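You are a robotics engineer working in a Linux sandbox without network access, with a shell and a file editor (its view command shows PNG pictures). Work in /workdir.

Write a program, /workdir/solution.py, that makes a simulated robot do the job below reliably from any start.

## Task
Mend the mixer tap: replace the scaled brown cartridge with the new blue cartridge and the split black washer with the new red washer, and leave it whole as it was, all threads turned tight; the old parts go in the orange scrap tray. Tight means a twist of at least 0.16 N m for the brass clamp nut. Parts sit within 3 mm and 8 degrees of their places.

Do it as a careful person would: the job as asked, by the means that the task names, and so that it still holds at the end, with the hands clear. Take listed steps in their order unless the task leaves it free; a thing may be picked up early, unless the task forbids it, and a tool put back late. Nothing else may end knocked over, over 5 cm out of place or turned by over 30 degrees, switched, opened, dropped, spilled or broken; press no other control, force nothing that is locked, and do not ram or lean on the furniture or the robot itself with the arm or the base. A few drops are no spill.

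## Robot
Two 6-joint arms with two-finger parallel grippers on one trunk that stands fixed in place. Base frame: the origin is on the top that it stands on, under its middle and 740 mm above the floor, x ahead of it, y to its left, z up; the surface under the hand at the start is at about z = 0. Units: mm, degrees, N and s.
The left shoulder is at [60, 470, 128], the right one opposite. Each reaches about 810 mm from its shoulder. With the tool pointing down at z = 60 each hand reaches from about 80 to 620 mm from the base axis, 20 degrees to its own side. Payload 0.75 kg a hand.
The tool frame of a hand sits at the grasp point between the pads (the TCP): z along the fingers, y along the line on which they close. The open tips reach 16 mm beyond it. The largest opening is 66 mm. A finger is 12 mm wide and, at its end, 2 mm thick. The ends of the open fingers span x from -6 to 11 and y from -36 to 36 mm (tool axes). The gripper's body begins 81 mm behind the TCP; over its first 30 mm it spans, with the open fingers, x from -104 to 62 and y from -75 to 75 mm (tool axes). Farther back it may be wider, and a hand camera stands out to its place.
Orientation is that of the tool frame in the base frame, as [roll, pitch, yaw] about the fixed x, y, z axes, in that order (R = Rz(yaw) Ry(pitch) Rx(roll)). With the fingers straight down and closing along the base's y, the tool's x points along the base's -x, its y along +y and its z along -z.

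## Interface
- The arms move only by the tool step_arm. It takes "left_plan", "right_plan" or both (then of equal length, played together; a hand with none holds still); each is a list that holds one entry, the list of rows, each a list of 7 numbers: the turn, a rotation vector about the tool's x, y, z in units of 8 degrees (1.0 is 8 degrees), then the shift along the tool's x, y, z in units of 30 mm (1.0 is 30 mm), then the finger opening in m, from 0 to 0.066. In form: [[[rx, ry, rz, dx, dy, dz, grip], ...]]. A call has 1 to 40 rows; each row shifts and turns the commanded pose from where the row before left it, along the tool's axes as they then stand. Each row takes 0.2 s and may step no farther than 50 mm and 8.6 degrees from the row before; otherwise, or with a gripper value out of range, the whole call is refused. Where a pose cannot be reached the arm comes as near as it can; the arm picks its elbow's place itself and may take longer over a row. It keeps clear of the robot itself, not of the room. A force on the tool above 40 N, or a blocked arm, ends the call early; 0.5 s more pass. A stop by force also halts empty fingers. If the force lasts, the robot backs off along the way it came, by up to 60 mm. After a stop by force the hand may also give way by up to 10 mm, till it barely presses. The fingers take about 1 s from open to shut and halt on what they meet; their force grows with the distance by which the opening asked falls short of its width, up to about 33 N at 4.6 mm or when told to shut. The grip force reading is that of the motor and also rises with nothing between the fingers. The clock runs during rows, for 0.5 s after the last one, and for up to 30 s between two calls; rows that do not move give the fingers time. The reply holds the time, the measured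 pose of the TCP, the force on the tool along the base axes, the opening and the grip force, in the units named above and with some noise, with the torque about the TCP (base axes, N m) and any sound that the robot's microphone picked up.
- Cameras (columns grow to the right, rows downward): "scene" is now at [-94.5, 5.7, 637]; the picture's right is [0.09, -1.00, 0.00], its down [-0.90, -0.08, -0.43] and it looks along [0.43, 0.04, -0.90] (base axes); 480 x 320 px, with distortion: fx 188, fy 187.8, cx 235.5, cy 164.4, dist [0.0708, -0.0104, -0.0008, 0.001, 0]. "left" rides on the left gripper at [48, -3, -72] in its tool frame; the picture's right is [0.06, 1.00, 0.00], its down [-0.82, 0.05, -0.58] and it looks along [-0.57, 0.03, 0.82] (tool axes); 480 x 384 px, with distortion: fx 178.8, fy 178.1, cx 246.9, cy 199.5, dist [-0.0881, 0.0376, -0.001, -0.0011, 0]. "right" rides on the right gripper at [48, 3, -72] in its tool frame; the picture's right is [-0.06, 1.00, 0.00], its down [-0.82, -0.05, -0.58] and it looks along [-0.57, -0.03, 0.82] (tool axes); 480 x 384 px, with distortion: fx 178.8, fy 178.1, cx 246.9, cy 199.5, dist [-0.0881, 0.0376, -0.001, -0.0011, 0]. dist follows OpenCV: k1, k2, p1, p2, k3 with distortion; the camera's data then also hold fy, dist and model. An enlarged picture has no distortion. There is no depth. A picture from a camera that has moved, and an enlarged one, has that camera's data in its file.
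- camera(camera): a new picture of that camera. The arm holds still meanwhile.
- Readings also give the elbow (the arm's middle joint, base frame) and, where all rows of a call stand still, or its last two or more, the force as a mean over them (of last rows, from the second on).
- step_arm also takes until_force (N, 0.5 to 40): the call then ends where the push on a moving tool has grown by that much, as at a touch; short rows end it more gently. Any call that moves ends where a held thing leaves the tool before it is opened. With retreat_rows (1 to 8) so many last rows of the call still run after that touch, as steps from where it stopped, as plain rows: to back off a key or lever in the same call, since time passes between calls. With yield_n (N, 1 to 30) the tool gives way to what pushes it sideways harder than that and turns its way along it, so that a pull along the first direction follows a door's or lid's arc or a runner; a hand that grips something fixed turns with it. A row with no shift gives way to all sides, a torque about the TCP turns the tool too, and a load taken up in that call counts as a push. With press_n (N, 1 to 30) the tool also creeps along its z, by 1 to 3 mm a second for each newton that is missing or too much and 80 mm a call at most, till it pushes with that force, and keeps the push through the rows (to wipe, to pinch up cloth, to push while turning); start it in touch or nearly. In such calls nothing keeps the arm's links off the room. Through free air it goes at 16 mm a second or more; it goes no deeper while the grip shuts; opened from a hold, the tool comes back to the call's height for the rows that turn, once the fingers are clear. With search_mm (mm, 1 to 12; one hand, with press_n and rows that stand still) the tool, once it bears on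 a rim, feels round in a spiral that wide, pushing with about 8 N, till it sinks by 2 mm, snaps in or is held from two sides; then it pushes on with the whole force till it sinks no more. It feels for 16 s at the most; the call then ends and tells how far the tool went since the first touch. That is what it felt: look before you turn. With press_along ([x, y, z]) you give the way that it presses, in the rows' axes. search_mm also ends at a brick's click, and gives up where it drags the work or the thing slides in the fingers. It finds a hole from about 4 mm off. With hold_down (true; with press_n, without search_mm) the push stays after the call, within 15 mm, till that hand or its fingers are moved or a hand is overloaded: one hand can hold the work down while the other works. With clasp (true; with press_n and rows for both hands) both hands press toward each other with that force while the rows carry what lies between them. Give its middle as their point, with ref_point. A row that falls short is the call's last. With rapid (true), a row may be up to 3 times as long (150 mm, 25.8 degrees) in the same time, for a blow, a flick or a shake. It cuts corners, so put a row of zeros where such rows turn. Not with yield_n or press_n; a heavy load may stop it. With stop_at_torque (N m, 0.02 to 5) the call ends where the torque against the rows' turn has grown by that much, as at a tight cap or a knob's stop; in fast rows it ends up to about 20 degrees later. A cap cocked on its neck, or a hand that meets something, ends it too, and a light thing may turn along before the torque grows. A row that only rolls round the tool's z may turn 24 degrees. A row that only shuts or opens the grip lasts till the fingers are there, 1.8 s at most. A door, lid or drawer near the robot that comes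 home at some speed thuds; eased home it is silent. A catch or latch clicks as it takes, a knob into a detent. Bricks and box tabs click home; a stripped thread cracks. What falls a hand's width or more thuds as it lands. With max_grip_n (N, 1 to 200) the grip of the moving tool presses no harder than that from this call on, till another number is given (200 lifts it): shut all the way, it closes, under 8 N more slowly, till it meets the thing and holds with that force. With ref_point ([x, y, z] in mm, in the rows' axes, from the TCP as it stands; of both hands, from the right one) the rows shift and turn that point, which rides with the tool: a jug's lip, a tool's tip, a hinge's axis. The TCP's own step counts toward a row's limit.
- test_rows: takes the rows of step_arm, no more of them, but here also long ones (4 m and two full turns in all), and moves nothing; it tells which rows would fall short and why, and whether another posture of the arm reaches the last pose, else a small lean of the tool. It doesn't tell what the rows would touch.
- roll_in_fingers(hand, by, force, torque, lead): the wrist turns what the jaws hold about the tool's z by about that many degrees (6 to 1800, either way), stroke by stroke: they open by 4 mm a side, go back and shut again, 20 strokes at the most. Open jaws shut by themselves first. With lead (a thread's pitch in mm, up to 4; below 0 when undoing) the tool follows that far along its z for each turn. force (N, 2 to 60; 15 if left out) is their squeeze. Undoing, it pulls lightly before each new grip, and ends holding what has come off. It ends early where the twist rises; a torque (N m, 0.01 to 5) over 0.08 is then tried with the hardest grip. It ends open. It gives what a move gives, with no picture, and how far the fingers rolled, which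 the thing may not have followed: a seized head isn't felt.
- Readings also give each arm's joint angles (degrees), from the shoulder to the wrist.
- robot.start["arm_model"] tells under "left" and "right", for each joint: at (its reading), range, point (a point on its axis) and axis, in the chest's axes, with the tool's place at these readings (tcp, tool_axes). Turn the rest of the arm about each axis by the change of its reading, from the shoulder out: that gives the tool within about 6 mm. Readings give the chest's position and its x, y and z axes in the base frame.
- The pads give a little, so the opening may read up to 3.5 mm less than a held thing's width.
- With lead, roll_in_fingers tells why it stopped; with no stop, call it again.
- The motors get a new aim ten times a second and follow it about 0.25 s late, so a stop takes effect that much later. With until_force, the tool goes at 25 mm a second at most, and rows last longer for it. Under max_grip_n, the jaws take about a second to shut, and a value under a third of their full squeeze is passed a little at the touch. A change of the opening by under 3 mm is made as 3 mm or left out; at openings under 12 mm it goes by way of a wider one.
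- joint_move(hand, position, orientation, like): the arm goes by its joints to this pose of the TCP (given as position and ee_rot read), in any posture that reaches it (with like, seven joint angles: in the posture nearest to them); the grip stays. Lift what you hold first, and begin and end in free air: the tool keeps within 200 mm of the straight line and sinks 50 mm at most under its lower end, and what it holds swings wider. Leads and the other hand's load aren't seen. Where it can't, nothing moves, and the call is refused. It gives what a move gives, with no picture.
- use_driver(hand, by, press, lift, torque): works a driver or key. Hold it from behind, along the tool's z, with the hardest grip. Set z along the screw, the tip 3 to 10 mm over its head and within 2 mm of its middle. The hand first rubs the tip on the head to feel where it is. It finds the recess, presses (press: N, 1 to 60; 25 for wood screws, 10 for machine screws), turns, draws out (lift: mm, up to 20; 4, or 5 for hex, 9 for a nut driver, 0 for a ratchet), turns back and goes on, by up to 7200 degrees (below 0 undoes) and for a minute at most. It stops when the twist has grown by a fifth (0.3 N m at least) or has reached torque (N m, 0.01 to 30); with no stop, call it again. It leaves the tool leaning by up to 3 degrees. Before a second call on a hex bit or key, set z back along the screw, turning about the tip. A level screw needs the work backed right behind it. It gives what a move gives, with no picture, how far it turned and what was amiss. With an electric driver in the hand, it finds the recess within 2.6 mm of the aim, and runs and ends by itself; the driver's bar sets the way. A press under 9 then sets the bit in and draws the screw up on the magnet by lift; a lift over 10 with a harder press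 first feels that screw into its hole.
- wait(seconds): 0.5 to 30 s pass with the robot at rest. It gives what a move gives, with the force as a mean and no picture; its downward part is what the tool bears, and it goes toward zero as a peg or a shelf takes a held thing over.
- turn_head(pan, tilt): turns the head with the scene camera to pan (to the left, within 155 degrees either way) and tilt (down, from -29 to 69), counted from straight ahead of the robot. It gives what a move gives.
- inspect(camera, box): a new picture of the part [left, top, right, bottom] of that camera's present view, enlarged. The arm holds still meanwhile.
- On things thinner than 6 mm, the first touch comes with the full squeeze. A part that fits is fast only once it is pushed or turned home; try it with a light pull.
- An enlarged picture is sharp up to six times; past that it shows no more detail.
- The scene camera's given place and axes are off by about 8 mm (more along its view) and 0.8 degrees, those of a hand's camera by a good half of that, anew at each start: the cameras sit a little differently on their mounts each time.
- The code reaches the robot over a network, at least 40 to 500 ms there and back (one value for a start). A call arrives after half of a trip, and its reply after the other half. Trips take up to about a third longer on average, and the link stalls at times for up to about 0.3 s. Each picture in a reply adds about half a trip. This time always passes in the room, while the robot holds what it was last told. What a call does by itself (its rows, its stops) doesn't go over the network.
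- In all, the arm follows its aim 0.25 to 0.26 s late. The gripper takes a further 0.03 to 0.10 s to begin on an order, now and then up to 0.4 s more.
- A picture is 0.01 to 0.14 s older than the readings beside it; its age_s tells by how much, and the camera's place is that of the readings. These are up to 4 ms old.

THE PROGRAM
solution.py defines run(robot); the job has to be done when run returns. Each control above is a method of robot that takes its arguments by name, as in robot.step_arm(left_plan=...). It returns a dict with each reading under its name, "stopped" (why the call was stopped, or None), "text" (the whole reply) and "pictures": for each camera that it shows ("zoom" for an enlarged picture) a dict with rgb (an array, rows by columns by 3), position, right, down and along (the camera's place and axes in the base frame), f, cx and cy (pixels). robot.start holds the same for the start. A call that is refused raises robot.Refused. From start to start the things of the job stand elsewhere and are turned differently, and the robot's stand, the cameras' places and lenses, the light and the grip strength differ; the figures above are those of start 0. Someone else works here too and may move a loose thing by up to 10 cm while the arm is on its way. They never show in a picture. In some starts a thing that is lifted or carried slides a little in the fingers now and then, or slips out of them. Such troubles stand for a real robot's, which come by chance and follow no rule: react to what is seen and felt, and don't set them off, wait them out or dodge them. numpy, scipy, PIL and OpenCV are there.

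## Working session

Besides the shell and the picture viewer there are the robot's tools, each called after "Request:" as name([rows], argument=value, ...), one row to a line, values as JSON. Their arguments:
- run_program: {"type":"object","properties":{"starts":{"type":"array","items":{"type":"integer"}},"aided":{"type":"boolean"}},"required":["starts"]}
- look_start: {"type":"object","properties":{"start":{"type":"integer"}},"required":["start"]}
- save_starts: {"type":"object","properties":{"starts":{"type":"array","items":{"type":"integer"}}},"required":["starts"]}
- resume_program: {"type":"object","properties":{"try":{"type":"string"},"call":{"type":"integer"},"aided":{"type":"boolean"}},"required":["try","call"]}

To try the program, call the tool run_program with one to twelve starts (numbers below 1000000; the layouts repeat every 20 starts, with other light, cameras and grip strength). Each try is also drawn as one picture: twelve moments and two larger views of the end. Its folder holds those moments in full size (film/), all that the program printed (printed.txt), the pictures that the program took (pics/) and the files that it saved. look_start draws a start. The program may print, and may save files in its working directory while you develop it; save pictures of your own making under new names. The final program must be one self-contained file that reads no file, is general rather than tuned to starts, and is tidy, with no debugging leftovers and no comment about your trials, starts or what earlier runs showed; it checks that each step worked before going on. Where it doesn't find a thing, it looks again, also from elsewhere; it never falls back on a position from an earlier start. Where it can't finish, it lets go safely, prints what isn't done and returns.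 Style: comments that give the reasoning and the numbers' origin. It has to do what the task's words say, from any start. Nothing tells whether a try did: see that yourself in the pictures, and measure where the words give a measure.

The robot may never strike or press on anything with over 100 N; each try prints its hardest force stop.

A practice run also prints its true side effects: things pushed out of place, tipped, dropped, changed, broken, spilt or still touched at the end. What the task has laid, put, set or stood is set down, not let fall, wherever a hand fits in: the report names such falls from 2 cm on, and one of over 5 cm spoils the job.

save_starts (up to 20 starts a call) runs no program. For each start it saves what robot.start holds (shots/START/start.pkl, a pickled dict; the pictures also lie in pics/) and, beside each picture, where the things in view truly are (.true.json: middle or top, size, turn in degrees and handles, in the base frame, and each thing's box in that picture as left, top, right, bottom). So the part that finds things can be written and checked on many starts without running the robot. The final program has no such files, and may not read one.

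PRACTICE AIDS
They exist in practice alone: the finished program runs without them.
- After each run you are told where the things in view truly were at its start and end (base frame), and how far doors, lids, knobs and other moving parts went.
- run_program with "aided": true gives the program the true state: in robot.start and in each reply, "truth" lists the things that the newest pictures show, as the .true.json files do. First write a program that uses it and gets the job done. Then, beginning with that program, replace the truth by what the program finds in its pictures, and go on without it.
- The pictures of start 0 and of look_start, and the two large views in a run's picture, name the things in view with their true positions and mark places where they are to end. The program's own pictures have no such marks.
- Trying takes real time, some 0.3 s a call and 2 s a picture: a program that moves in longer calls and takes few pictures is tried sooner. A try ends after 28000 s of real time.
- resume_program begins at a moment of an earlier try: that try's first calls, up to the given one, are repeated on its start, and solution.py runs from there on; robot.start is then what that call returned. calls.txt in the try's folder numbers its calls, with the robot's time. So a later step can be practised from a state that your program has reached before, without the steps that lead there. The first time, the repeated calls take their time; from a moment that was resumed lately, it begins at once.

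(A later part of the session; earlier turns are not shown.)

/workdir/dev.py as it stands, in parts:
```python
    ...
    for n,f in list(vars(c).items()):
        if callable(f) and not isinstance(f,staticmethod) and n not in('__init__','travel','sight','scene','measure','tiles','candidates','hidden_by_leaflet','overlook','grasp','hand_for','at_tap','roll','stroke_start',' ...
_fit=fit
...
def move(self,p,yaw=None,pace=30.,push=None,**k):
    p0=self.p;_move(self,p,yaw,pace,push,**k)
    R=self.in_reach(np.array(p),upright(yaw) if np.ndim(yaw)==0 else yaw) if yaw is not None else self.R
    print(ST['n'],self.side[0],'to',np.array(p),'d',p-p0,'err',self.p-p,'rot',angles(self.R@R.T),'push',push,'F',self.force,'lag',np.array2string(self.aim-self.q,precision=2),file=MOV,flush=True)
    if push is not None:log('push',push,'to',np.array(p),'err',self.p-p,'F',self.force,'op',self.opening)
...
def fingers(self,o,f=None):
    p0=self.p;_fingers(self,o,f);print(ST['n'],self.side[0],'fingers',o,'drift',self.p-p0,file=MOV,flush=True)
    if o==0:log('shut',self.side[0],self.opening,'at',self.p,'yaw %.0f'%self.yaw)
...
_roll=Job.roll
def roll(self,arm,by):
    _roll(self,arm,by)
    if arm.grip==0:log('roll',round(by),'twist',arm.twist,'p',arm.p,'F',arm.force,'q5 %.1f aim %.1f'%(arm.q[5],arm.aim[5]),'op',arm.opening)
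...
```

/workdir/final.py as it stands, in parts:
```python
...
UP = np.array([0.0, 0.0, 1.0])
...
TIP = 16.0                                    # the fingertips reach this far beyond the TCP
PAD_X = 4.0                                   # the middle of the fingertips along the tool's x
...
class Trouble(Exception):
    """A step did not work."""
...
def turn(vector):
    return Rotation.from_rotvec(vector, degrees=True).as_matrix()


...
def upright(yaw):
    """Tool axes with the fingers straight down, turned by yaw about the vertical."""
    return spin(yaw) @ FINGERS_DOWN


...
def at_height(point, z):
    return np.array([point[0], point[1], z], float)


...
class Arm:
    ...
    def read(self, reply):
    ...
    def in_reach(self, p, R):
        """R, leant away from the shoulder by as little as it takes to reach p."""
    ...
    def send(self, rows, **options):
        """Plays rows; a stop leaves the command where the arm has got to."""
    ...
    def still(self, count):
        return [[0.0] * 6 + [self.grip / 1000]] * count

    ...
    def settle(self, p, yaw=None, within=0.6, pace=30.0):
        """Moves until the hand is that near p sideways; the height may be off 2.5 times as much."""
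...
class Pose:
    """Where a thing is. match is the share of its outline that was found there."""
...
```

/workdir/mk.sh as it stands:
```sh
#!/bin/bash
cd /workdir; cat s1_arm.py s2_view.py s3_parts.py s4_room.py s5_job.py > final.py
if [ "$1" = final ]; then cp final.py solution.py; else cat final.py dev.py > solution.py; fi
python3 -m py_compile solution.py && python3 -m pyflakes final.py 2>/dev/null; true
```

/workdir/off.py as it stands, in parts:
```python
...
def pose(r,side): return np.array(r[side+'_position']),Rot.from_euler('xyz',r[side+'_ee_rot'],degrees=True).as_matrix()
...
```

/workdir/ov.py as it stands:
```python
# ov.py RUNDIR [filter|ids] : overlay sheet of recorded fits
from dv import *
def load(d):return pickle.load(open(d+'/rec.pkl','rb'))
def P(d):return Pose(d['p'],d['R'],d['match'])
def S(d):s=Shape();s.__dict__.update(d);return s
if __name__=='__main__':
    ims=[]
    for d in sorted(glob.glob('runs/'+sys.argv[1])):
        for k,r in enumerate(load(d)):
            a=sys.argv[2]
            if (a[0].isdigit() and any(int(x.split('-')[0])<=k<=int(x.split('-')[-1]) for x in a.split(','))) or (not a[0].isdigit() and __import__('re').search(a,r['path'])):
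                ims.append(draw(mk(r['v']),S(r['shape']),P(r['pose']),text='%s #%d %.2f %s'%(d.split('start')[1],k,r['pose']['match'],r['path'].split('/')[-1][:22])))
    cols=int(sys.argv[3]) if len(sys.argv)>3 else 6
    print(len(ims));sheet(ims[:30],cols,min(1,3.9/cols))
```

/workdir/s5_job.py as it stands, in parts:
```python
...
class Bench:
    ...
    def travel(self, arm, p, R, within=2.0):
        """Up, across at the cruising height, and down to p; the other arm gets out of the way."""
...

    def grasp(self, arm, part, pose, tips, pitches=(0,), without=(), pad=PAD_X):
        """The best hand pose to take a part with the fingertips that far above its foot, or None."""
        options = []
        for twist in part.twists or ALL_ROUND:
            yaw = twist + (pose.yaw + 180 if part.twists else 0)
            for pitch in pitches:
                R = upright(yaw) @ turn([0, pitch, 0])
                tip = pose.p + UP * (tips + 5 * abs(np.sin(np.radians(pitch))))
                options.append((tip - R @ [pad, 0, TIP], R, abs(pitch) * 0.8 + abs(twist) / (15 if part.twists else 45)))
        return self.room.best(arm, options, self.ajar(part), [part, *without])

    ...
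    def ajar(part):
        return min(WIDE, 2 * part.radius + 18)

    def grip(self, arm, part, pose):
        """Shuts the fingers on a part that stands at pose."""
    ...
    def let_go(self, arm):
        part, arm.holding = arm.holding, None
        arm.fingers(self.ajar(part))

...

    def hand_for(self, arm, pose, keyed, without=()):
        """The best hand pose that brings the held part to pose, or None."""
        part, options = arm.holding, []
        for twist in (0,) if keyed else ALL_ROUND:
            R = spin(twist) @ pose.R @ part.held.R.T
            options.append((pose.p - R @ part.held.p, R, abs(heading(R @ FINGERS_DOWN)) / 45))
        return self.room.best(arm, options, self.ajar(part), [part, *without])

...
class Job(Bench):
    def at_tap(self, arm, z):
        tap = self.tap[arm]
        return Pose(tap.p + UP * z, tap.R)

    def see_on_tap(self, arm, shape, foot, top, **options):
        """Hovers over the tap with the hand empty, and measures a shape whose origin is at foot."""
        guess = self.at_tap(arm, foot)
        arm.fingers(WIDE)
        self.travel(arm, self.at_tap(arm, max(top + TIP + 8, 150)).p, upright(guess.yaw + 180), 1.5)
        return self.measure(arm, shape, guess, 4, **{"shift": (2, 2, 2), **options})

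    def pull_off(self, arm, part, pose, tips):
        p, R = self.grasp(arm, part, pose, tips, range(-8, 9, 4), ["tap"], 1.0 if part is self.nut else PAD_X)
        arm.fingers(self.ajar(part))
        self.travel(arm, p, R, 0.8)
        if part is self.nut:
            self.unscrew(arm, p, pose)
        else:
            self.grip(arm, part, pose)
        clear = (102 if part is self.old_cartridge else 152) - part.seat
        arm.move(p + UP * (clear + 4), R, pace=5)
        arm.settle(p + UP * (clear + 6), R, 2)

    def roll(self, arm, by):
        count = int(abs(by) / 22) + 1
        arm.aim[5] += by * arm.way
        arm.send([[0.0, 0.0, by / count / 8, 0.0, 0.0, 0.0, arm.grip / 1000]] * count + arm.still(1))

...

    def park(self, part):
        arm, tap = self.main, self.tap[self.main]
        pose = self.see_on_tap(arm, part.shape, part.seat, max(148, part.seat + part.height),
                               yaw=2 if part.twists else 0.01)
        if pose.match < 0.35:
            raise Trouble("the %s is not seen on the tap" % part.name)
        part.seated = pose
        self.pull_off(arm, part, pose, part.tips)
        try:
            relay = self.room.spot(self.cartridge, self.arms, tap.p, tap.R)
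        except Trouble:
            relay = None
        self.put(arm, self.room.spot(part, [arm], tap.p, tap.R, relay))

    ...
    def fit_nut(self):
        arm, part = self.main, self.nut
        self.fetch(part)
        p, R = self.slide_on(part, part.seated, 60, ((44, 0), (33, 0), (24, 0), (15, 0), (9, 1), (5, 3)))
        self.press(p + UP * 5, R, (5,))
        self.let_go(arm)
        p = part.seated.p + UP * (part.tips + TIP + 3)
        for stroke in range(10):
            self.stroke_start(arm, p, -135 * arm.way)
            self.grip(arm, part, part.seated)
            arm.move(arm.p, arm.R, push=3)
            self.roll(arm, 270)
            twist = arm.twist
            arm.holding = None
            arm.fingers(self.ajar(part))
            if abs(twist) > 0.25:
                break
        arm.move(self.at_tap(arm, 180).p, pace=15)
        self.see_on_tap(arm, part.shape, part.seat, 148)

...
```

```bash
cd /workdir && python3 - <<'E'
s=open('s5_job.py').read()
a=s.index('    def roll(self, arm, by)');b=s.index('    def park(')
s=s[:a]+'''    def roll(self, arm, by, **options):
        count = int(abs(by) / 22) + 1
        arm.aim[5] += by * arm.way
        arm.send([[0.0, 0.0, by / count / 8, 0.0, 0.0, 0.0, arm.grip / 1000]] * count + arm.still(1), **options)

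    def grip_nut(self, arm, nut, roll, pad):
        """Turns the open hand till its last joint reads roll, and shuts it with the nut at x = pad."""
        self.roll(arm, (roll - arm.q[5]) * arm.way)
        R = arm.in_reach(nut([0, 0, self.nut.tips + TIP]), upright(arm.yaw))
        arm.settle(nut([0, 0, self.nut.tips]) - R @ [pad, 0, TIP], R, 1.0)
        self.grip(arm, self.nut, nut)

    def stroke(self, arm, nut, by, **options):
        """Three quarters of a turn. The jaws centre the hand at both ends, which gives the nut's axis."""
        self.grip_nut(arm, nut, -by / 2 * arm.way, 1.0)
        first = Pose(arm.p, arm.R)
        if by > 0:
            arm.move(arm.p, arm.R, push=3)
        self.roll(arm, by, **options)
        if not arm.stopped:
            felt = first([(arm.p - first.p) @ first.R[:, 0], 0, TIP])
            nut.p[:2] += np.clip(felt - nut.p, -2, 2)[:2]

    def unscrew(self, arm, nut):
        for count in range(12):
            self.stroke(arm, nut, -270)
            if count >= 4:                    # the thread has about 3.3 turns
                low = arm.p
                arm.move(low + UP * 10, pace=4)
                if arm.p[2] > low[2] + 6:
                    arm.move(low + UP * 2, pace=4)
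                    self.let_go(arm)
                    break
            self.let_go(arm)
        else:
            raise Trouble("the nut does not come loose")
        nut.p[2] += 4
        arm.settle(nut([0, 0, self.nut.tips + TIP]), nut.yaw + 180, 2)
        self.grip_nut(arm, nut, arm.q[5], PAD_X)

    def screw_down(self, arm, nut):
        for _ in range(10):
            self.stroke(arm, nut, 270, stop_at_torque=0.2)
            snug = arm.stopped or arm.twist > 0.15
            self.let_go(arm)
            if not snug:
                continue
            # Jaws that slide far round a tight nut run off it: the rest goes in small steps, well centred.
            self.grip_nut(arm, nut, 0, PAD_X)
            twists = []
            while len(twists) < 14 and not (twists[-2:] and min(twists[-2:]) > 0.42):
                self.roll(arm, 3)
                twists.append(arm.twist)
            self.let_go(arm)
            if min(twists[-3:]) > 0.27 or min(twists[-2:]) > 0.42:
                return
        raise Trouble("the nut does not get tight")

'''+s[b:]
a=s.index('    def pull_off(');b=s.index('    def roll(')
s=s[:a]+'''    def pull_off(self, arm, part, pose, tips):
        p, R = self.grasp(arm, part, pose, tips, range(-8, 9, 4), ["tap"])
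        arm.fingers(self.ajar(part))
        self.travel(arm, p, R, 0.8)
        if part is self.nut:
            self.unscrew(arm, Pose(pose.p, pose.R))
        else:
            self.grip(arm, part, pose)
        clear = (102 if part is self.old_cartridge else 152) - part.seat
        p, R = at_height(arm.p, p[2]), arm.R
        arm.move(p + UP * (clear + 4), R, pace=5)
        arm.settle(p + UP * (clear + 6), R, 2)

'''+s[b:]
s=s.replace(', without=(), pad=PAD_X):',', without=()):').replace('tip - R @ [pad, 0, TIP], R, abs(pitch)','tip - R @ [PAD_X, 0, TIP], R, abs(pitch)')
a=s.index('        p = part.seated.p + UP * (part.tips + TIP + 3)');b=s.index('        arm.move(self.at_tap(arm, 180).p, pace=15)\n        self.see_on_tap(arm, part.shape, part.seat, 148)')
s=s[:a]+'''        self.screw_down(arm, Pose(part.seated.p + UP * 3, part.seated.R))
'''+s[b:]
open('s5_job.py','w').write(s)
s=open('dev.py').read()
s=s.replace("def roll(self,arm,by):\n    _roll(self,arm,by)","def roll(self,arm,by,**k):\n    _roll(self,arm,by,**k)").replace("'roll','stroke_start',","'roll','stroke','grip_nut','grip','let_go','rest','rise','press',")
open('dev.py','w').write(s)
E
./mk.sh
```

```text
(no output)
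```

Request:
run_program(starts=[0,1,2,3], aided=true)

```text
start 0: the program ran to its end; ended at 571 s after 426 calls; force stops 0; side effects: none; picture: runs/029_start0/film.png
truly, at the start (base frame, mm): new blue cartridge middle [202.0, -143.0, 41.0], turned 46.0 degrees; new red washer middle [108.0, -177.0, 4.0], turned 168.0 degrees; chrome shroud middle [230.0, 0.0, 108.0], turned -90.0 degrees; mixer handle middle [199.0, 0.0, 145.0], turned -90.0 degrees; scrap tray top [151.0, 247.0, 4.0], turned -124.0 degrees; leaflet middle [530.0, -131.0, 133.0], turned -79.0 degrees; orange scrap tray middle [151.0, 247.0, 13.0], turned -124.0 degrees
truly, at the end (base frame, mm): new blue cartridge middle [228.0, 0.0, 107.0], turned -91.0 degrees; chrome shroud middle [230.0, 0.0, 108.0], turned -90.0 degrees; mixer handle middle [200.0, 1.0, 145.0], turned -91.0 degrees; scaled brown cartridge middle [140.0, 217.0, 45.0], turned -75.0 degrees; split black washer middle [175.0, 268.0, 8.0], turned -30.0 degrees; scrap tray top [159.0, 242.0, 4.0], turned -125.0 degrees; orange scrap tray middle [159.0, 242.0, 13.0], turned -125.0 degrees; leaflet middle [530.0, -131.0, 133.0], turned -79.0 degrees

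start 1: the program ran to its end; ended at 777 s after 526 calls; force stops 0; side effects: none; picture: runs/029_start1/film.png
truly, at the start (base frame, mm): new blue cartridge middle [91.0, -143.0, 41.0], turned 93.0 degrees; new red washer middle [246.0, -264.0, 4.0], turned 54.0 degrees; chrome shroud middle [330.0, -100.0, 108.0], turned -90.0 degrees; mixer handle middle [299.0, -100.0, 145.0], turned -90.0 degrees; scrap tray top [215.0, 119.0, 4.0], turned -61.0 degrees; orange scrap tray middle [215.0, 119.0, 13.0], turned -61.0 degrees; leaflet middle [545.0, -69.0, 133.0], turned -99.0 degrees
truly, at the end (base frame, mm): new red washer middle [330.0, -100.0, 120.0], turned 63.0 degrees; chrome shroud middle [330.0, -100.0, 108.0], turned -90.0 degrees; mixer handle middle [298.0, -101.0, 133.0], turned -89.0 degrees; scaled brown cartridge middle [230.0, 102.0, 45.0], turned -84.0 degrees; split black washer middle [198.0, 155.0, 8.0], turned -120.0 degrees; scrap tray top [220.0, 128.0, 4.0], turned -62.0 degrees; orange scrap tray middle [220.0, 128.0, 13.0], turned -62.0 degrees

start 2: the program ran to its end; ended at 716 s after 445 calls; force stops 0; side effects: mixer nut is still touched; picture: runs/029_start2/film.png
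truly, at the start (base frame, mm): new blue cartridge middle [154.0, -116.0, 41.0], turned -81.0 degrees; new red washer middle [224.0, -211.0, 4.0], turned 60.0 degrees; chrome shroud middle [280.0, -50.0, 108.0], turned -90.0 degrees; mixer handle middle [249.0, -50.0, 145.0], turned -90.0 degrees; scrap tray top [185.0, 256.0, 4.0], turned -96.0 degrees; leaflet middle [491.0, 2.0, 133.0], turned -94.0 degrees; orange scrap tray middle [185.0, 256.0, 13.0], turned -96.0 degrees
truly, at the end (base frame, mm): new blue cartridge middle [278.0, -50.0, 107.0], turned -91.0 degrees; new red washer middle [279.0, -51.0, 130.0], turned 76.0 degrees; brass clamp nut middle [280.0, -51.0, 166.0], turned 165.0 degrees; chrome shroud middle [300.0, -289.0, 22.0], turned -74.0 degrees; mixer handle middle [85.0, -210.0, 11.0], turned -90.0 degrees; scaled brown cartridge middle [171.0, 220.0, 45.0], turned -28.0 degrees; split black washer middle [177.0, 279.0, 8.0], turned -38.0 degrees; scrap tray top [185.0, 256.0, 4.0], turned -96.0 degrees; leaflet middle [491.0, 2.0, 133.0], turned -94.0 degrees; orange scrap tray middle [185.0, 256.0, 13.0], turned -96.0 degrees
EXC <run_path>.Trouble: the nut does not go on

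start 3: the program ran to its end; ended at 718 s after 563 calls; force stops 0; side effects: none; picture: runs/029_start3/film.png
truly, at the start (base frame, mm): new blue cartridge middle [299.0, -272.0, 41.0], turned -156.0 degrees; new red washer middle [184.0, -147.0, 4.0], turned 82.0 degrees; chrome shroud middle [330.0, -50.0, 108.0], turned -90.0 degrees; mixer handle middle [299.0, -50.0, 145.0], turned -90.0 degrees; scrap tray top [185.0, 193.0, 4.0], turned -94.0 degrees; orange scrap tray middle [185.0, 193.0, 13.0], turned -94.0 degrees; leaflet middle [622.0, -69.0, 133.0], turned -78.0 degrees
truly, at the end (base frame, mm): new blue cartridge middle [329.0, -50.0, 107.0], turned -93.0 degrees; new red washer middle [330.0, -51.0, 120.0], turned 24.0 degrees; chrome shroud middle [330.0, -50.0, 108.0], turned -92.0 degrees; mixer handle middle [299.0, -49.0, 145.0], turned -91.0 degrees; scaled brown cartridge middle [173.0, 157.0, 45.0], turned -43.0 degrees; split black washer middle [153.0, 203.0, 8.0], turned -133.0 degrees; scrap tray top [176.0, 187.0, 4.0], turned -93.0 degrees; orange scrap tray middle [176.0, 187.0, 13.0], turned -93.0 degrees
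```

```bash
cd /workdir; grep -h "END real" runs/029*/log.txt
```

```text
 426   571  END real 397
 526   777  END real 521
 445   715  END real 472
 563   718  END real 500
```

```bash
cd /workdir; sed -n '/> fit_cartridge/,$p' runs/029_start1/log.txt | cut -c1-150 | grep -v -e 'confirm' -e '> locate' -e '> fetch' -e '< see_on' -e 'roll 3 '| head -150
```

```text
 265   395  > fit_cartridge
 265   395   > see_on_tap r  0 98
 272   405    fit#29 s0.80 P[324.4 -92.8   2.7] y179 t0.1 m1.00 d [-0.5  0.6  3.8] rot [ 0.1 -0.1  0.0]
 272   405    > pick r new cartridge
 276   410       fit#30 s0.80 P[  77.2 -133.3    4.9] y0 t1.1 m0.92 d [-2.7 -3.0  4.9] rot [0.5 0.9 0.0]
 276   410       fit#31 s0.97 P[  77.2 -133.4    5.0] y2 t1.1 m1.00 d [-0.0 -0.0  0.1] rot [ 0.0 -0.0  2.1]
 276   410       > front_of_cartridge r P[  77.2 -133.3    4.9] y2 t1.1 m0.92
 279   414        fit#32 s0.80 P[  77.1 -131.5    3.5] y2 t1.1 m0.92 d [-0.1  1.9 -1.4] rot [-0.0  0.1  0.0]
 279   414        fit#33 s0.92 P[  77.0 -131.4    3.6] y2 t1.1 m1.00 d [-0.1  0.1  0.1] rot [ 0.0 -0.0  0.1]
 279   414        search#34 P[  76.5 -132.1    3.5] y-178 t1.1 m0.11
 282   422        fit#35 s0.66 P[  82.8 -134.7    3.8] y2 t1.2 m0.85 d [ 5.7 -3.2  0.4] rot [ 0.4 -0.2  0.0]
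 282   422        fit#36 s0.96 P[  82.9 -134.9    4.1] y2 t1.2 m1.00 d [0.1 0.1 0.2] rot [ 0.0 -0.0  0.1]
 282   422        search#37 P[  82.8 -134.4    3.8] y2 t1.2 m0.63
 282   422       < front_of_cartridge P[  82.8 -134.7    3.8] y2 t1.2 m0.00
 286   427     fit#38 s0.80 P[  81.9 -134.0    2.6] y2 t1.1 m0.94 d [-0.8  0.7 -1.3] rot [ 0.1 -0.3 -0.2]
 290   433     shut r 28.6 at [  78.2 -135.0   38.5] yaw -178
 291   434   > slide_on new cartridge P[324.4 -92.8  68.7] y179 t0.0 m0.00 33 ((29 2) (24 5) (18 6))
 291   434    > in_hand r
 292   434         T new blue cartridge [90.0, -144.0, 71.0] y 93.0 t 1 [30.0, 113.0]
 292   434     fit#39 s0.61 P[  80.8 -135.9   32.9] y3 t1.5 m0.69 d [ 0.3 -0.5  0.4] rot [0.0 0.2 0.2]
 296   444    > in_hand r
 297   444         T new blue cartridge [327.0, -99.0, 150.0] y -90.0 t 1 [109.0, 192.0]
 297   444     fit#40 s0.53 P[323.5 -92.3 110.6] y180 t0.8 m0.61 d [-1.4 -0.1 -0.7] rot [-0.0  1.1  0.2]
 300   449    push 2 to [329.6 -93.1 133.7] err [-0.5 -0.5 -3.1] F [-6.5 -8.4 -1.0] op 28.6
 301   450    push 5 to [329.6 -93.1 128.7] err [-0.5 -0.4  0.3] F [ 8.9 12.9  3.8] op 28.6
 302   452    push 6 to [329.6 -93.1 122.7] err [-0.6 -0.3 -4.0] F [-3.0 -4.0  2.8] op 28.6
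 302   452   < slide_on ([329.6 -93.1 104.7] R-1)
 306   458   shut r 28.6 at [329.9 -93.4 142.3] yaw -1
 307   460   push 6 to [329.6 -93.1 131.7] err [ 0.2  0.5 -1.7] F [0.2 0.5 6.0] op 28.6
 308   462   push 6 to [329.6 -93.1 122.7] err [1.5 0.1 4.8] F [-5.3 -8.0 12.2] op 28.6
 309   463   push 10 to [329.6 -93.1 122.7] err [1.5 0.2 4.7] F [ 2.6  1.5 21.4] op 28.6
 310   464   push 15 to [329.6 -93.1 122.7] err [ 1.4 -0.1  4.1] F [-3.8 -7.5 22.5] op 28.6
 312   468   > see_on_tap r  66 148
 316   472        T new blue cartridge [329.0, -100.0, 107.0] y -91.0 t 0 [66.0, 148.0]
 316   472    fit#41 s0.64 P[324.5 -92.3  68.1] y179 t0.8 m0.78 d [-0.5  1.1  3.2] rot [ 0.6  0.4 -0.1]
 316   472  > fit_washer
 316   472    > pick r new washer
 320   477       fit#42 s1.00 P[ 240.5 -255.7    0.7] y0 t0.1 m1.00 d [ 2.4 -4.1  0.7] rot [ 0.1 -0.1  0.0]
 324   482     fit#43 s1.00 P[ 242.4 -256.7    0.7] y-0 t0.2 m0.95 d [ 1.8 -1.0  0.0] rot [ 0.1 -0.0 -0.0]
 328   489     shut r 27.6 at [ 246.8 -257.2   18.9] yaw -15
 329   491   > slide_on new washer P[324.5 -92.3 118.1] y179 t0.8 m0.00 32 ((19 0) (11 1) (6 1) (1 2))
 329   491    > in_hand r
 330   491         T new red washer [246.0, -264.0, 34.0] y 54.0 t 0 [30.0, 38.0]
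 330   491     fit#44 s1.00 P[ 243.1 -257.4   30.2] y-15 t0.7 m0.97 d [ 0.9 -0.6 -0.3] rot [0.1 0.8 0.0]
 334   497    > in_hand r
 335   497         T new red washer [329.0, -99.0, 160.0] y 67.0 t 2 [156.0, 165.0]
 335   497     fit#45 s0.99 P[325.1 -92.4 157.2] y-1 t0.6 m0.95 d [-0.5 -0.3 -0.4] rot [-0.1  0.1 -0.0]
 340   505    push 0 to [327.4 -92.2 155.7] err [0.4 0.0 0.3] F [-0.5 -1.4  2.6] op 31.2
 341   507    push 1 to [327.4 -92.2 147.7] err [1.3 0.7 0.7] F [3.9 3.4 9.7] op 31.2
 342   509    push 1 to [327.4 -92.2 142.7] err [ 0.5 -0.3  1.5] F [ 8.8 12.2  2.5] op 31.5
 343   511    push 2 to [327.4 -92.2 137.7] err [ 0.5 -0.2 -0.4] F [-3.0 -5.5  4.5] op 31.2
 343   511   < slide_on ([327.4 -92.2 136.7] R-1)
 344   513   push 5 to [327.4 -92.2 137.7] err [ 0.3 -0.4 -1.4] F [ 8.5 12.0  5.4] op 31.2
 346   516   > see_on_tap r  116 148
 349   518        T new blue cartridge [328.0, -100.0, 107.0] y -91.0 t 0 [66.0, 148.0]
 349   518        T new red washer [328.0, -99.0, 131.0] y 61.0 t 25 [120.0, 141.0]
 349   518    fit#46 s0.32 P[324.9 -92.4 127.7] y179 t16.3 m0.83 d [-0.1  1.1 12.8] rot [ -3.3 -15.9  -0.0]
 349   518  > fit_nut
 349   518    > pick r nut
 353   524           T brass clamp nut [441.0, -354.0, 19.0] y 97.0 t 0 [0.0, 39.0]
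 353   524       fit#47 s0.94 P[ 438.6 -349.5    4.0] y89 t0.2 m0.82 d [-2.8 -0.1  3.4] rot [ 0.2 -0.0 -0.0]
 357   530     fit#48 s0.71 P[ 441.3 -349.5    1.9] y89 t0.9 m0.88 d [ 2.7  0.0 -2.1] rot [ 0.6  0.2 -0.0]
 362   537     shut r 43.4 at [ 441.1 -353.3   27.7] yaw -90
 363   539   > slide_on nut P[324.3 -92.7  91.0] y179 t0.5 m0.71 60 ((44 0) (33 0) (24 0) (15 0) (9 1) (5 3))
 363   539    > in_hand r
 364   539         T brass clamp nut [440.0, -355.0, 49.0] y 97.0 t 0 [29.0, 68.0]
 364   539     fit#49 s0.81 P[ 439.8 -351.5   30.4] y89 t0.7 m0.78 d [-0.0 -0.7 -0.6] rot [-0.4 -0.3  0.0]
 368   546    > in_hand r
 369   546         T brass clamp nut [330.0, -99.0, 174.0] y -173.0 t 0 [155.0, 194.0]
 369   546     fit#50 s0.74 P[325.3 -92.0 156.8] y180 t0.7 m0.75 d [-0.0  0.1 -0.3] rot [0.1 0.2 0.0]
 376   555    push 0 to [328.2 -92.9 161.5] err [0.7 0.7 1.5] F [2.6 4.1 4.0] op 43.4
 377   556    push 0 to [328.2 -92.9 150.5] err [0.8 0.6 4.0] F [0.9 1.6 5.1] op 43.4
 378   559    > in_hand r
 379   559         T brass clamp nut [328.0, -100.0, 177.0] y -174.0 t 1 [157.0, 197.0]
 379   559     fit#51 s0.78 P[323.6 -93.0 159.9] y179 t0.7 m0.76 d [-0.2 -0.2  1.0] rot [-0.0  0.0  0.0]
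 386   568    push 0 to [328.2 -92.9 161.4] err [-1.1  2.2  2.6] F [0.5 0.8 4.2] op 43.4
 387   569    push 0 to [328.2 -92.9 150.4] err [-0.6  2.4  3.6] F [0.7 1.5 4.7] op 43.4
 388   572    > in_hand r
 389   572         T brass clamp nut [329.0, -100.0, 175.0] y -174.0 t 1 [155.0, 194.0]
 389   572     fit#52 s0.77 P[323.7 -93.2 157.5] y179 t0.3 m0.74 d [-0.3 -0.3 -0.0] rot [ 0.0 -0.0  0.0]
 400   585    push 0 to [327.0 -92.9 161.4] err [ 0.4  0.1 -0.5] F [0.0 1.8 3.9] op 43.4
 401   587    push 0 to [327.0 -92.9 150.4] err [-0.2  0.1 -0.1] F [0.2 0.5 4.6] op 43.4
 402   588    push 0 to [327.0 -92.9 141.4] err [-0.2  0.5  0.2] F [0.8 2.1 4.4] op 43.4
 403   590    push 0 to [327.0 -92.9 132.4] err [-0.6  0.4  1.2] F [1.9 1.4 4.9] op 43.4
 404   591    push 1 to [327.0 -92.9 126.4] err [ 0.5 -0.6 -0.2] F [1.2 0.6 5.3] op 43.4
 405   593    push 3 to [327.0 -92.9 122.4] err [ 0.7 -0.2 -0.0] F [ 1.8  0.6 10.1] op 42.6
 405   593   < slide_on ([327.0 -92.9 117.4] R0)
 406   594   push 5 to [327.0 -92.9 122.4] err [ 0.8 -0.1 -0.5] F [3.7 2.5 7.3] op 42.6
 407   596   > screw_down r P[324.3 -92.7  94.0] y179 t0.5 m0.00
 410   602    shut r 43.4 at [323.3 -93.8 119.0] yaw -171
 411   603    push 3 to [323.3 -93.8 119.0] err [-0.1  0.1  0.0] F [0.9 2.2 0.4] op 43.4
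 412   607    roll 270 twist 0.11 p [327.2 -96.8 118.3] F [3.6 2.5 1.9] q5 135.4 aim 135.8 op 42.6
 416   615    shut r 42.6 at [324.9 -93.3 119.5] yaw -172
 417   616    push 3 to [324.9 -93.3 119.5] err [0.0 0.0 0.0] F [0.4 2.1 2.4] op 42.6
 418   621    roll 270 twist 0.09 p [327.0 -94.6 118.5] F [5.6 6.9 4.1] q5 135.0 aim 135.9 op 42.6
 422   629    shut r 42.6 at [327.0 -93.0 119.2] yaw -171
 423   630    push 3 to [327.0 -93.0 119.2] err [ 0.0  0.1 -0.1] F [4.3 6.2 5.4] op 42.6
 424   634    roll 270 twist 0.06 p [326.4 -92.8 118.3] F [-0.6 -1.6 -0.8] q5 134.8 aim 135.3 op 42.6
 428   642    shut r 42.6 at [325.5 -93.2 119.5] yaw -171
 429   643    push 3 to [325.5 -93.2 119.5] err [-0.1  0.1  0.0] F [ 5.0  7.8 10.3] op 42.6
 430   647    roll 270 twist 0.11 p [326.7 -94.0 118.5] F [ 0.4 -0.5 -0.2] q5 134.6 aim 135.6 op 42.6
 435   656    shut r 42.6 at [325.9 -93.1 119.0] yaw -172
 436   657    push 3 to [325.9 -93.1 119.0] err [ 0.0  0.0 -0.1] F [4.8 4.7 4.3] op 42.6
 437   659    STOP stopped in row 3 (right hand): the torque grew by the amount asked; the commanded pose is now the measured one
 437   659    roll 270 twist -0.34 p [328.2 -93.7 118.9] F [-0.8 -1.4 -0.4] q5 -106.4 aim -106.4 op 43.7
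 442   666    shut r 42.9 at [329.1 -89.6 119.0] yaw 55
 449   675   > see_on_tap r  88.50 148
 454   681        T new red washer [330.0, -100.0, 120.0] y 63.0 t 0 [116.0, 124.0]
 454   681        T brass clamp nut [330.0, -100.0, 108.0] y 165.0 t 0 [89.0, 127.0]
 454   681    fit#53 s0.48 P[324.7 -92.9  90.8] y179 t0.2 m0.75 d [-0.2  0.6  3.4] rot [ 0.2 -0.0  0.0]
 454   681  > fit_shroud
 454   681    > pick r shroud
 458   686       fit#54 s0.77 P[ 320.5 -329.9    2.7] y180 t0.3 m0.70 d [-0.3  0.3  0.8] rot [ 0.0 -0.3  0.0]
 462   690     fit#55 s0.75 P[ 320.6 -330.0    2.3] y180 t0.5 m0.90 d [ 0.1 -0.1 -0.4] rot [ 0.4  0.3 -0.0]
 466   696     shut r 49.9 at [ 324.8 -330.1   30.3] yaw -0
 467   698   > slide_on shroud P[323.9 -92.4  89.9] y179 t0.8 m0.79 62 ((46 0) (37 1) (25 1) (13 1) (4 2))
 467   698    > in_hand r
 468   698         T chrome shroud [322.0, -335.0, 52.0] y -89.0 t 0 [29.0, 74.0]
 468   698     fit#56 s0.59 P[ 320.0 -330.7   30.9] y180 t0.7 m0.70 d [ 0.5 -0.3 -0.4] rot [ 0.3 -0.2 -0.0]
 471   704    > in_hand r
 472   704         T chrome shroud [331.0, -98.0, 180.0] y -90.0 t 0 [158.0, 203.0]
 472   704     fit#57 s0.76 P[325.2 -91.4 160.8] y179 t0.7 m0.85 d [-0.1 -0.2 -0.4] rot [ 0.1  0.1 -0.0]
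 474   708    push 0 to [327.9 -92.6 164.3] err [-0.3 -0.7  0.5] F [2.5 2.0 4.0] op 49.9
 475   709    push 1 to [327.9 -92.6 155.3] err [ 0.4 -0.9 -1.7] F [0.6 1.4 3.9] op 49.9
 476   711    push 1 to [327.9 -92.6 143.3] err [ 0.4 -1.1 -0.8] F [2.5 3.1 5.8] op 49.9
 477   713    push 1 to [327.9 -92.6 131.3] err [ 0.2 -0.6 -0.2] F [2.5 1.5 5.3] op 49.9
 478   714    push 2 to [327.9 -92.6 122.3] err [ 0.2 -0.9 -1.4] F [0.8 0.9 4.4] op 49.9
 478   714   < slide_on ([327.9 -92.6 118.3] R-0)
 479   715   push 6 to [327.9 -92.6 118.3] err [ 0.3 -0.8  0.1] F [10.1 12.8  5.6] op 49.9
 480   717   push 12 to [327.9 -92.6 118.3] err [ 0.2 -0.9 -0.2] F [-1.6 -2.8  8.7] op 49.9
 481   719   push 18 to [327.9 -92.6 118.3] err [ 0.2 -0.9 -0.4] F [-1.3 -1.9 18.7] op 49.9
 482   720   HEARD heard: snap
 482   720   push 24 to [327.9 -92.6 118.3] err [ 0.3  0.0 -1.5] F [ 7.8 10.8 26.0] op 49.9
 484   724   > see_on_tap r  86 148
 487   726        T chrome shroud [330.0, -100.0, 108.0] y -90.0 t 0 [86.0, 131.0]
 487   726    fit#58 s0.50 P[323.9 -92.4  89.9] y179 t0.7 m0.75 d [-1.1  1.0  5.0] rot [ 0.6  0.3 -0.0]
 487   726   > see_on_tap r  66 148
 489   728    fit#59 s0.86 P[325.6 -93.0  66.4] y178 t0.2 m0.85 d [0.6 0.4 1.6] rot [ 0.2  0.0 -1.1]
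 489   728  > fit_handle
 489   728    > pick r handle
 494   734       fit#60 s0.82 P[ 122.8 -229.0    4.1] y178 t0.1 m0.64 d [-0.9  0.0  6.5] rot [ 0.0 -0.1 -1.1]
 497   737     fit#61 s0.84 P[ 124.7 -229.1    1.9] y178 t0.2 m0.70 d [ 1.9 -0.1 -2.2] rot [ 0.1 -0.0 -0.0]
 505   747     shut r 42.9 at [ 127.7 -229.4   19.6] yaw -2
 506   749   > slide_on handle P[325.6 -93.0 136.7] y178 t0.2 m0.00 13 ((10 2) (6 3))
 506   749    > in_hand r
 507   749         T mixer handle [102.0, -238.0, 44.0] y -90.0 t 1 [33.0, 55.0]
 507   749     fit#62 s0.74 P[ 129.7 -229.5   30.2] y180 t4.0 m0.73 d [ 4.2  0.3 -3.7] rot [ 0.2 -3.8  1.4]
 510   755    > in_hand r
 511   755         T mixer handle [297.0, -97.0, 175.0] y -92.0 t 4 [160.0, 189.0]
 511   755     fit#63 s0.79 P[327.2 -93.1 158.7] y179 t1.8 m0.73 d [ 0.4 -0.9 -0.3] rot [-1.3 -1.6  1.3]
```

View /workdir/runs/029_start1/film.png

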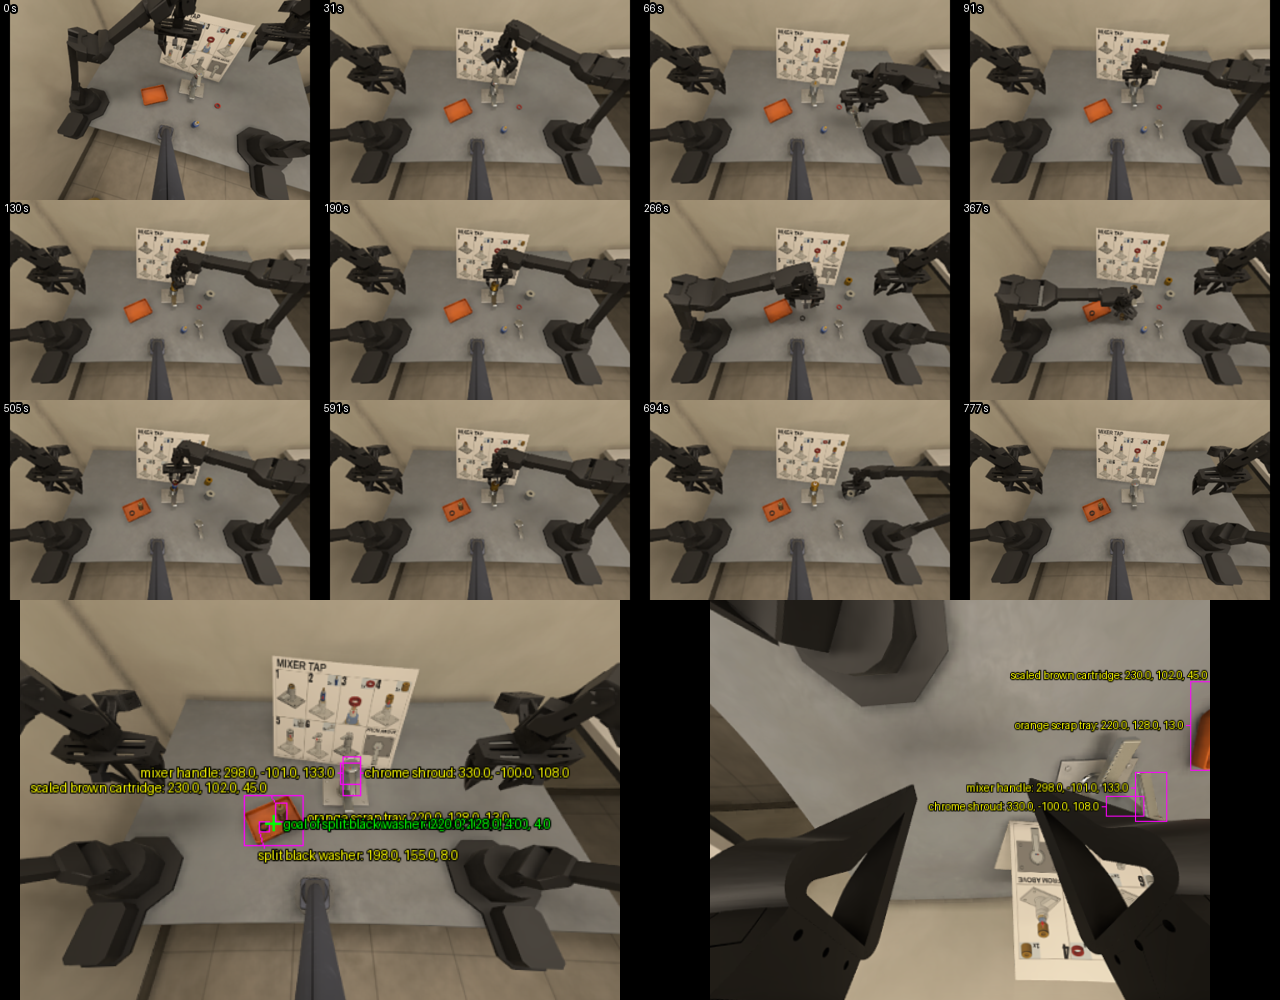

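```bash
cd /workdir; for s in 0 1 3; do echo == $s; sed -n '/> slide_on handle/,$p' runs/029_start$s/log.txt | cut -c1-130 | grep -v -e '> in_hand' -e '< '; grep 'roll 3 ' runs/029_start$s/log.txt | awk '{printf "%s(%s) ", $6, $(NF-4)}'; echo; done;  echo == 2; sed -n '/> slide_on new washer/,/> fit_nut/p' runs/029_start2/log.txt | cut -c1-130| grep -v -e '> in_hand' -e '< '; python3 ov.py '029_start[013]' 'handle' 6
```

```text
== 0
 406   545   > slide_on handle P[231.8  -3.3 130.8] y178 t0.3 m0.00 13 ((10 2) (6 3))
 407   545         T mixer handle [228.0, -236.0, 41.0] y -89.0 t 0 [30.0, 52.0]
 407   545     fit#52 s0.84 P[ 260.7 -239.2   29.2] y-180 t2.1 m0.82 d [ 1.6  0.3 -0.9] rot [-0.1 -2.2  0.9]
 411   551         T mixer handle [200.0, 2.0, 166.0] y -92.0 t 2 [153.0, 178.0]
 411   551     fit#53 s0.79 P[232.7  -1.3 150.3] y178 t0.7 m0.78 d [ 0.3  0.5 -0.5] rot [ 0.3 -0.6 -0.1]
 414   554    push 2 to [234.8  -3.3 161.2] err [-0.4 -0.2  0.5] F [ 6.6 16.7  3.7] op 43.0
 415   555    push 3 to [234.8  -3.3 157.2] err [-0.3 -0.1  1.0] F [4.7 9.5 2.6] op 43.0
 416   557   push 4 to [234.8  -3.3 151.2] err [ 0.6 -0.2  1.8] F [ 5.5 15.7  8.3] op 43.0
 417   558   push 8 to [234.8  -3.3 151.2] err [ 0.4 -0.1  1.7] F [ -3.4 -11.9   5.0] op 43.0
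 418   560   push 14 to [234.8  -3.3 151.2] err [ 0.5 -0.2  1.6] F [-3.1 -8.6 14.4] op 43.0
 419   561   HEARD heard: snap
 419   561   push 20 to [234.8  -3.3 151.2] err [ 0.6 -0.2 -1.1] F [ 0.6 -0.9 22.3] op 42.8
 421   564   > see_on_tap r  135 156
 424   566        T new blue cartridge [228.0, 0.0, 107.0] y -91.0 t 0 [66.0, 148.0]
 424   566        T new red washer [229.0, 0.0, 120.0] y 166.0 t 0 [116.0, 124.0]
 424   566        T mixer handle [200.0, 1.0, 145.0] y -91.0 t 0 [135.0, 156.0]
 424   566    fit#54 s0.72 P[231.6  -2.9 131.3] y179 t0.2 m0.66 d [-0.9  0.8  2.5] rot [-0.1  0.2 -1.0]
 426   571  END real 397
0.4(0.5) 0.39(3.3) 0.3(6.9) 0.1(11.3) 0.32(12.9) 0.49(14.5) 0.65(16.4) 
== 1
 506   749   > slide_on handle P[325.6 -93.0 136.7] y178 t0.2 m0.00 13 ((10 2) (6 3))
 507   749         T mixer handle [102.0, -238.0, 44.0] y -90.0 t 1 [33.0, 55.0]
 507   749     fit#62 s0.74 P[ 129.7 -229.5   30.2] y180 t4.0 m0.73 d [ 4.2  0.3 -3.7] rot [ 0.2 -3.8  1.4]
 511   755         T mixer handle [297.0, -97.0, 175.0] y -92.0 t 4 [160.0, 189.0]
 511   755     fit#63 s0.79 P[327.2 -93.1 158.7] y179 t1.8 m0.73 d [ 0.4 -0.9 -0.3] rot [-1.3 -1.6  1.3]
 513   758    push 2 to [325.7 -92.6 169.0] err [-0.7  0.1  0.6] F [5.8 9.2 0.5] op 42.9
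 514   760    push 3 to [325.7 -92.6 165.0] err [-0.3  0.8  2.2] F [ 0.2  1.4 10.5] op 42.9
 515   762   push 4 to [325.7 -92.6 159.0] err [-0.7  0.6  5.0] F [ 2.4  4.3 17.6] op 42.9
 516   763   push 8 to [325.7 -92.6 159.0] err [-0.9 -0.1 -0.9] F [-5.3 -4.7  9.4] op 42.6
 517   764   push 14 to [325.7 -92.6 159.0] err [-0.9  0.0 -1.3] F [-1.7 -1.3 16.6] op 42.6
 518   766   push 20 to [325.7 -92.6 159.0] err [-1.0  0.2 -1.3] F [ 5.2  9.1 17.7] op 42.4
 519   767   push 26 to [325.7 -92.6 159.0] err [-1.1  0.1 -1.4] F [ 3.7  9.0 22.7] op 42.4
 521   770   > see_on_tap r  135 156
 524   773        T new blue cartridge [329.0, -100.0, 107.0] y -91.0 t 1 [66.0, 148.0]
 524   773        T new red washer [330.0, -100.0, 120.0] y 63.0 t 1 [116.0, 124.0]
 524   773        T mixer handle [298.0, -101.0, 133.0] y -89.0 t 41 [89.0, 177.0]
 524   773    fit#64 s0.47 P[323.8 -91.2 133.7] y180 t0.0 m0.31 d [-1.1  2.2 -0.2] rot [-0.0 -0.0  0.4]
 526   777  END real 521
0.37(-0.5) 0.38(2.2) 0.41(5.2) 0.48(7.6) 0.64(9.2) 
== 3
 533   684   > slide_on handle P[327.3 -45.7 134.1] y179 t0.5 m0.00 13 ((10 2) (6 3))
 534   684         T mixer handle [152.0, -255.0, 42.0] y -90.0 t 0 [31.0, 52.0]
 534   684     fit#61 s0.73 P[ 178.8 -251.2   29.6] y-179 t3.3 m0.75 d [ 2.0  0.3 -1.5] rot [ 0.4 -2.9  0.8]
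 539   690         T mixer handle [301.0, -48.0, 167.0] y -92.0 t 3 [154.0, 180.0]
 539   690     fit#62 s0.78 P[328.4 -44.7 154.9] y179 t1.4 m0.84 d [-0.1  0.2  0.2] rot [ 0.3 -0.6 -0.0]
 550   700    push 2 to [330.7 -45.9 163.7] err [ 0.5  0.2 -2.2] F [12.8 17.9  4.3] op 42.8
 551   702    push 3 to [330.7 -45.9 159.7] err [ 0.1 -0.0 -2.5] F [-0.7 -0.7 -6.5] op 42.8
 552   703   push 4 to [330.7 -45.9 153.7] err [0.2 0.4 2.4] F [ 8.5 13.9  6.5] op 42.8
 553   705   push 8 to [330.7 -45.9 153.7] err [0.4 0.3 1.4] F [ 3.9  6.3 16.0] op 42.8
 554   706   push 14 to [330.7 -45.9 153.7] err [0.4 0.1 1.1] F [-6.7 -7.1 12.3] op 42.8
 555   707   push 20 to [330.7 -45.9 153.7] err [ 0.0 -0.1  1.2] F [ 6.9 13.1 20.1] op 42.8
 556   709   HEARD heard: snap
 556   709   push 26 to [330.7 -45.9 153.7] err [-0.2  0.6 -6.3] F [-7.0 -7.6 17.3] op 42.8
 558   712   > see_on_tap r  135 156
 561   714        T new blue cartridge [329.0, -50.0, 107.0] y -93.0 t 0 [66.0, 148.0]
 561   714        T new red washer [330.0, -51.0, 120.0] y 24.0 t 0 [116.0, 124.0]
 561   714        T mixer handle [299.0, -49.0, 145.0] y -91.0 t 0 [135.0, 156.0]
 561   714    fit#63 s0.69 P[326.2 -45.9 133.9] y180 t0.1 m0.74 d [-2.1 -1.3  1.8] rot [-0.0  0.1 -1.2]
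 563   718  END real 500
0.35(-0.3) 0.37(2.4) 0.28(6.2) 0.18(9.7) 0.21(12.7) 0.5(14.4) 0.7(15.8) 
== 2
 335   551   > slide_on new washer P[280.3 -50.6 115.9] y178 t1.5 m0.00 32 ((19 0) (11 1) (6 1) (1 2))
 336   551         T new red washer [225.0, -212.0, 35.0] y 60.0 t 0 [31.0, 39.0]
 336   551     fit#41 s1.00 P[ 227.5 -212.1   29.1] y-15 t0.9 m0.97 d [ 0.7 -0.2 -1.1] rot [-0.3 -0.1 -0.0]
 341   559         T new red washer [278.0, -50.0, 163.0] y 73.0 t 1 [158.0, 167.0]
 341   559     fit#42 s1.00 P[280.6 -50.7 156.3] y-2 t1.7 m0.92 d [-0.1 -0.7  0.1] rot [-0.3  0.2 -0.0]
 344   564    push 0 to [282.7 -50.2 155.6] err [-0.1 -0.9  0.3] F [-1.0 -3.8  0.7] op 31.4
 345   567    push 1 to [282.7 -50.2 147.6] err [-1.3  0.6  0.3] F [3.6 5.9 6.9] op 31.7
 346   568    push 1 to [282.7 -50.2 142.6] err [-0.1 -0.6  1.4] F [1.5 4.8 8.6] op 31.4
 347   570    push 2 to [282.7 -50.2 137.6] err [ 0.4 -0.1  2.4] F [ 1.4  4.3 10.4] op 31.7
 348   572   push 5 to [282.7 -50.2 137.6] err [-0.5 -0.3 -0.5] F [-3.9 -6.5  3.1] op 31.7
 350   575   > see_on_tap r  116 148
 354   580        T new blue cartridge [278.0, -50.0, 107.0] y -91.0 t 1 [66.0, 148.0]
 354   580        T new red washer [278.0, -50.0, 131.0] y 72.0 t 28 [118.0, 143.0]
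 354   580    fit#43 s0.34 P[279.7 -50.9 125.7] y-180 t9.1 m0.77 d [-2.2 -0.1 13.2] rot [ 0.5 -9.1  0.0]
 354   580  > fit_nut
24
```

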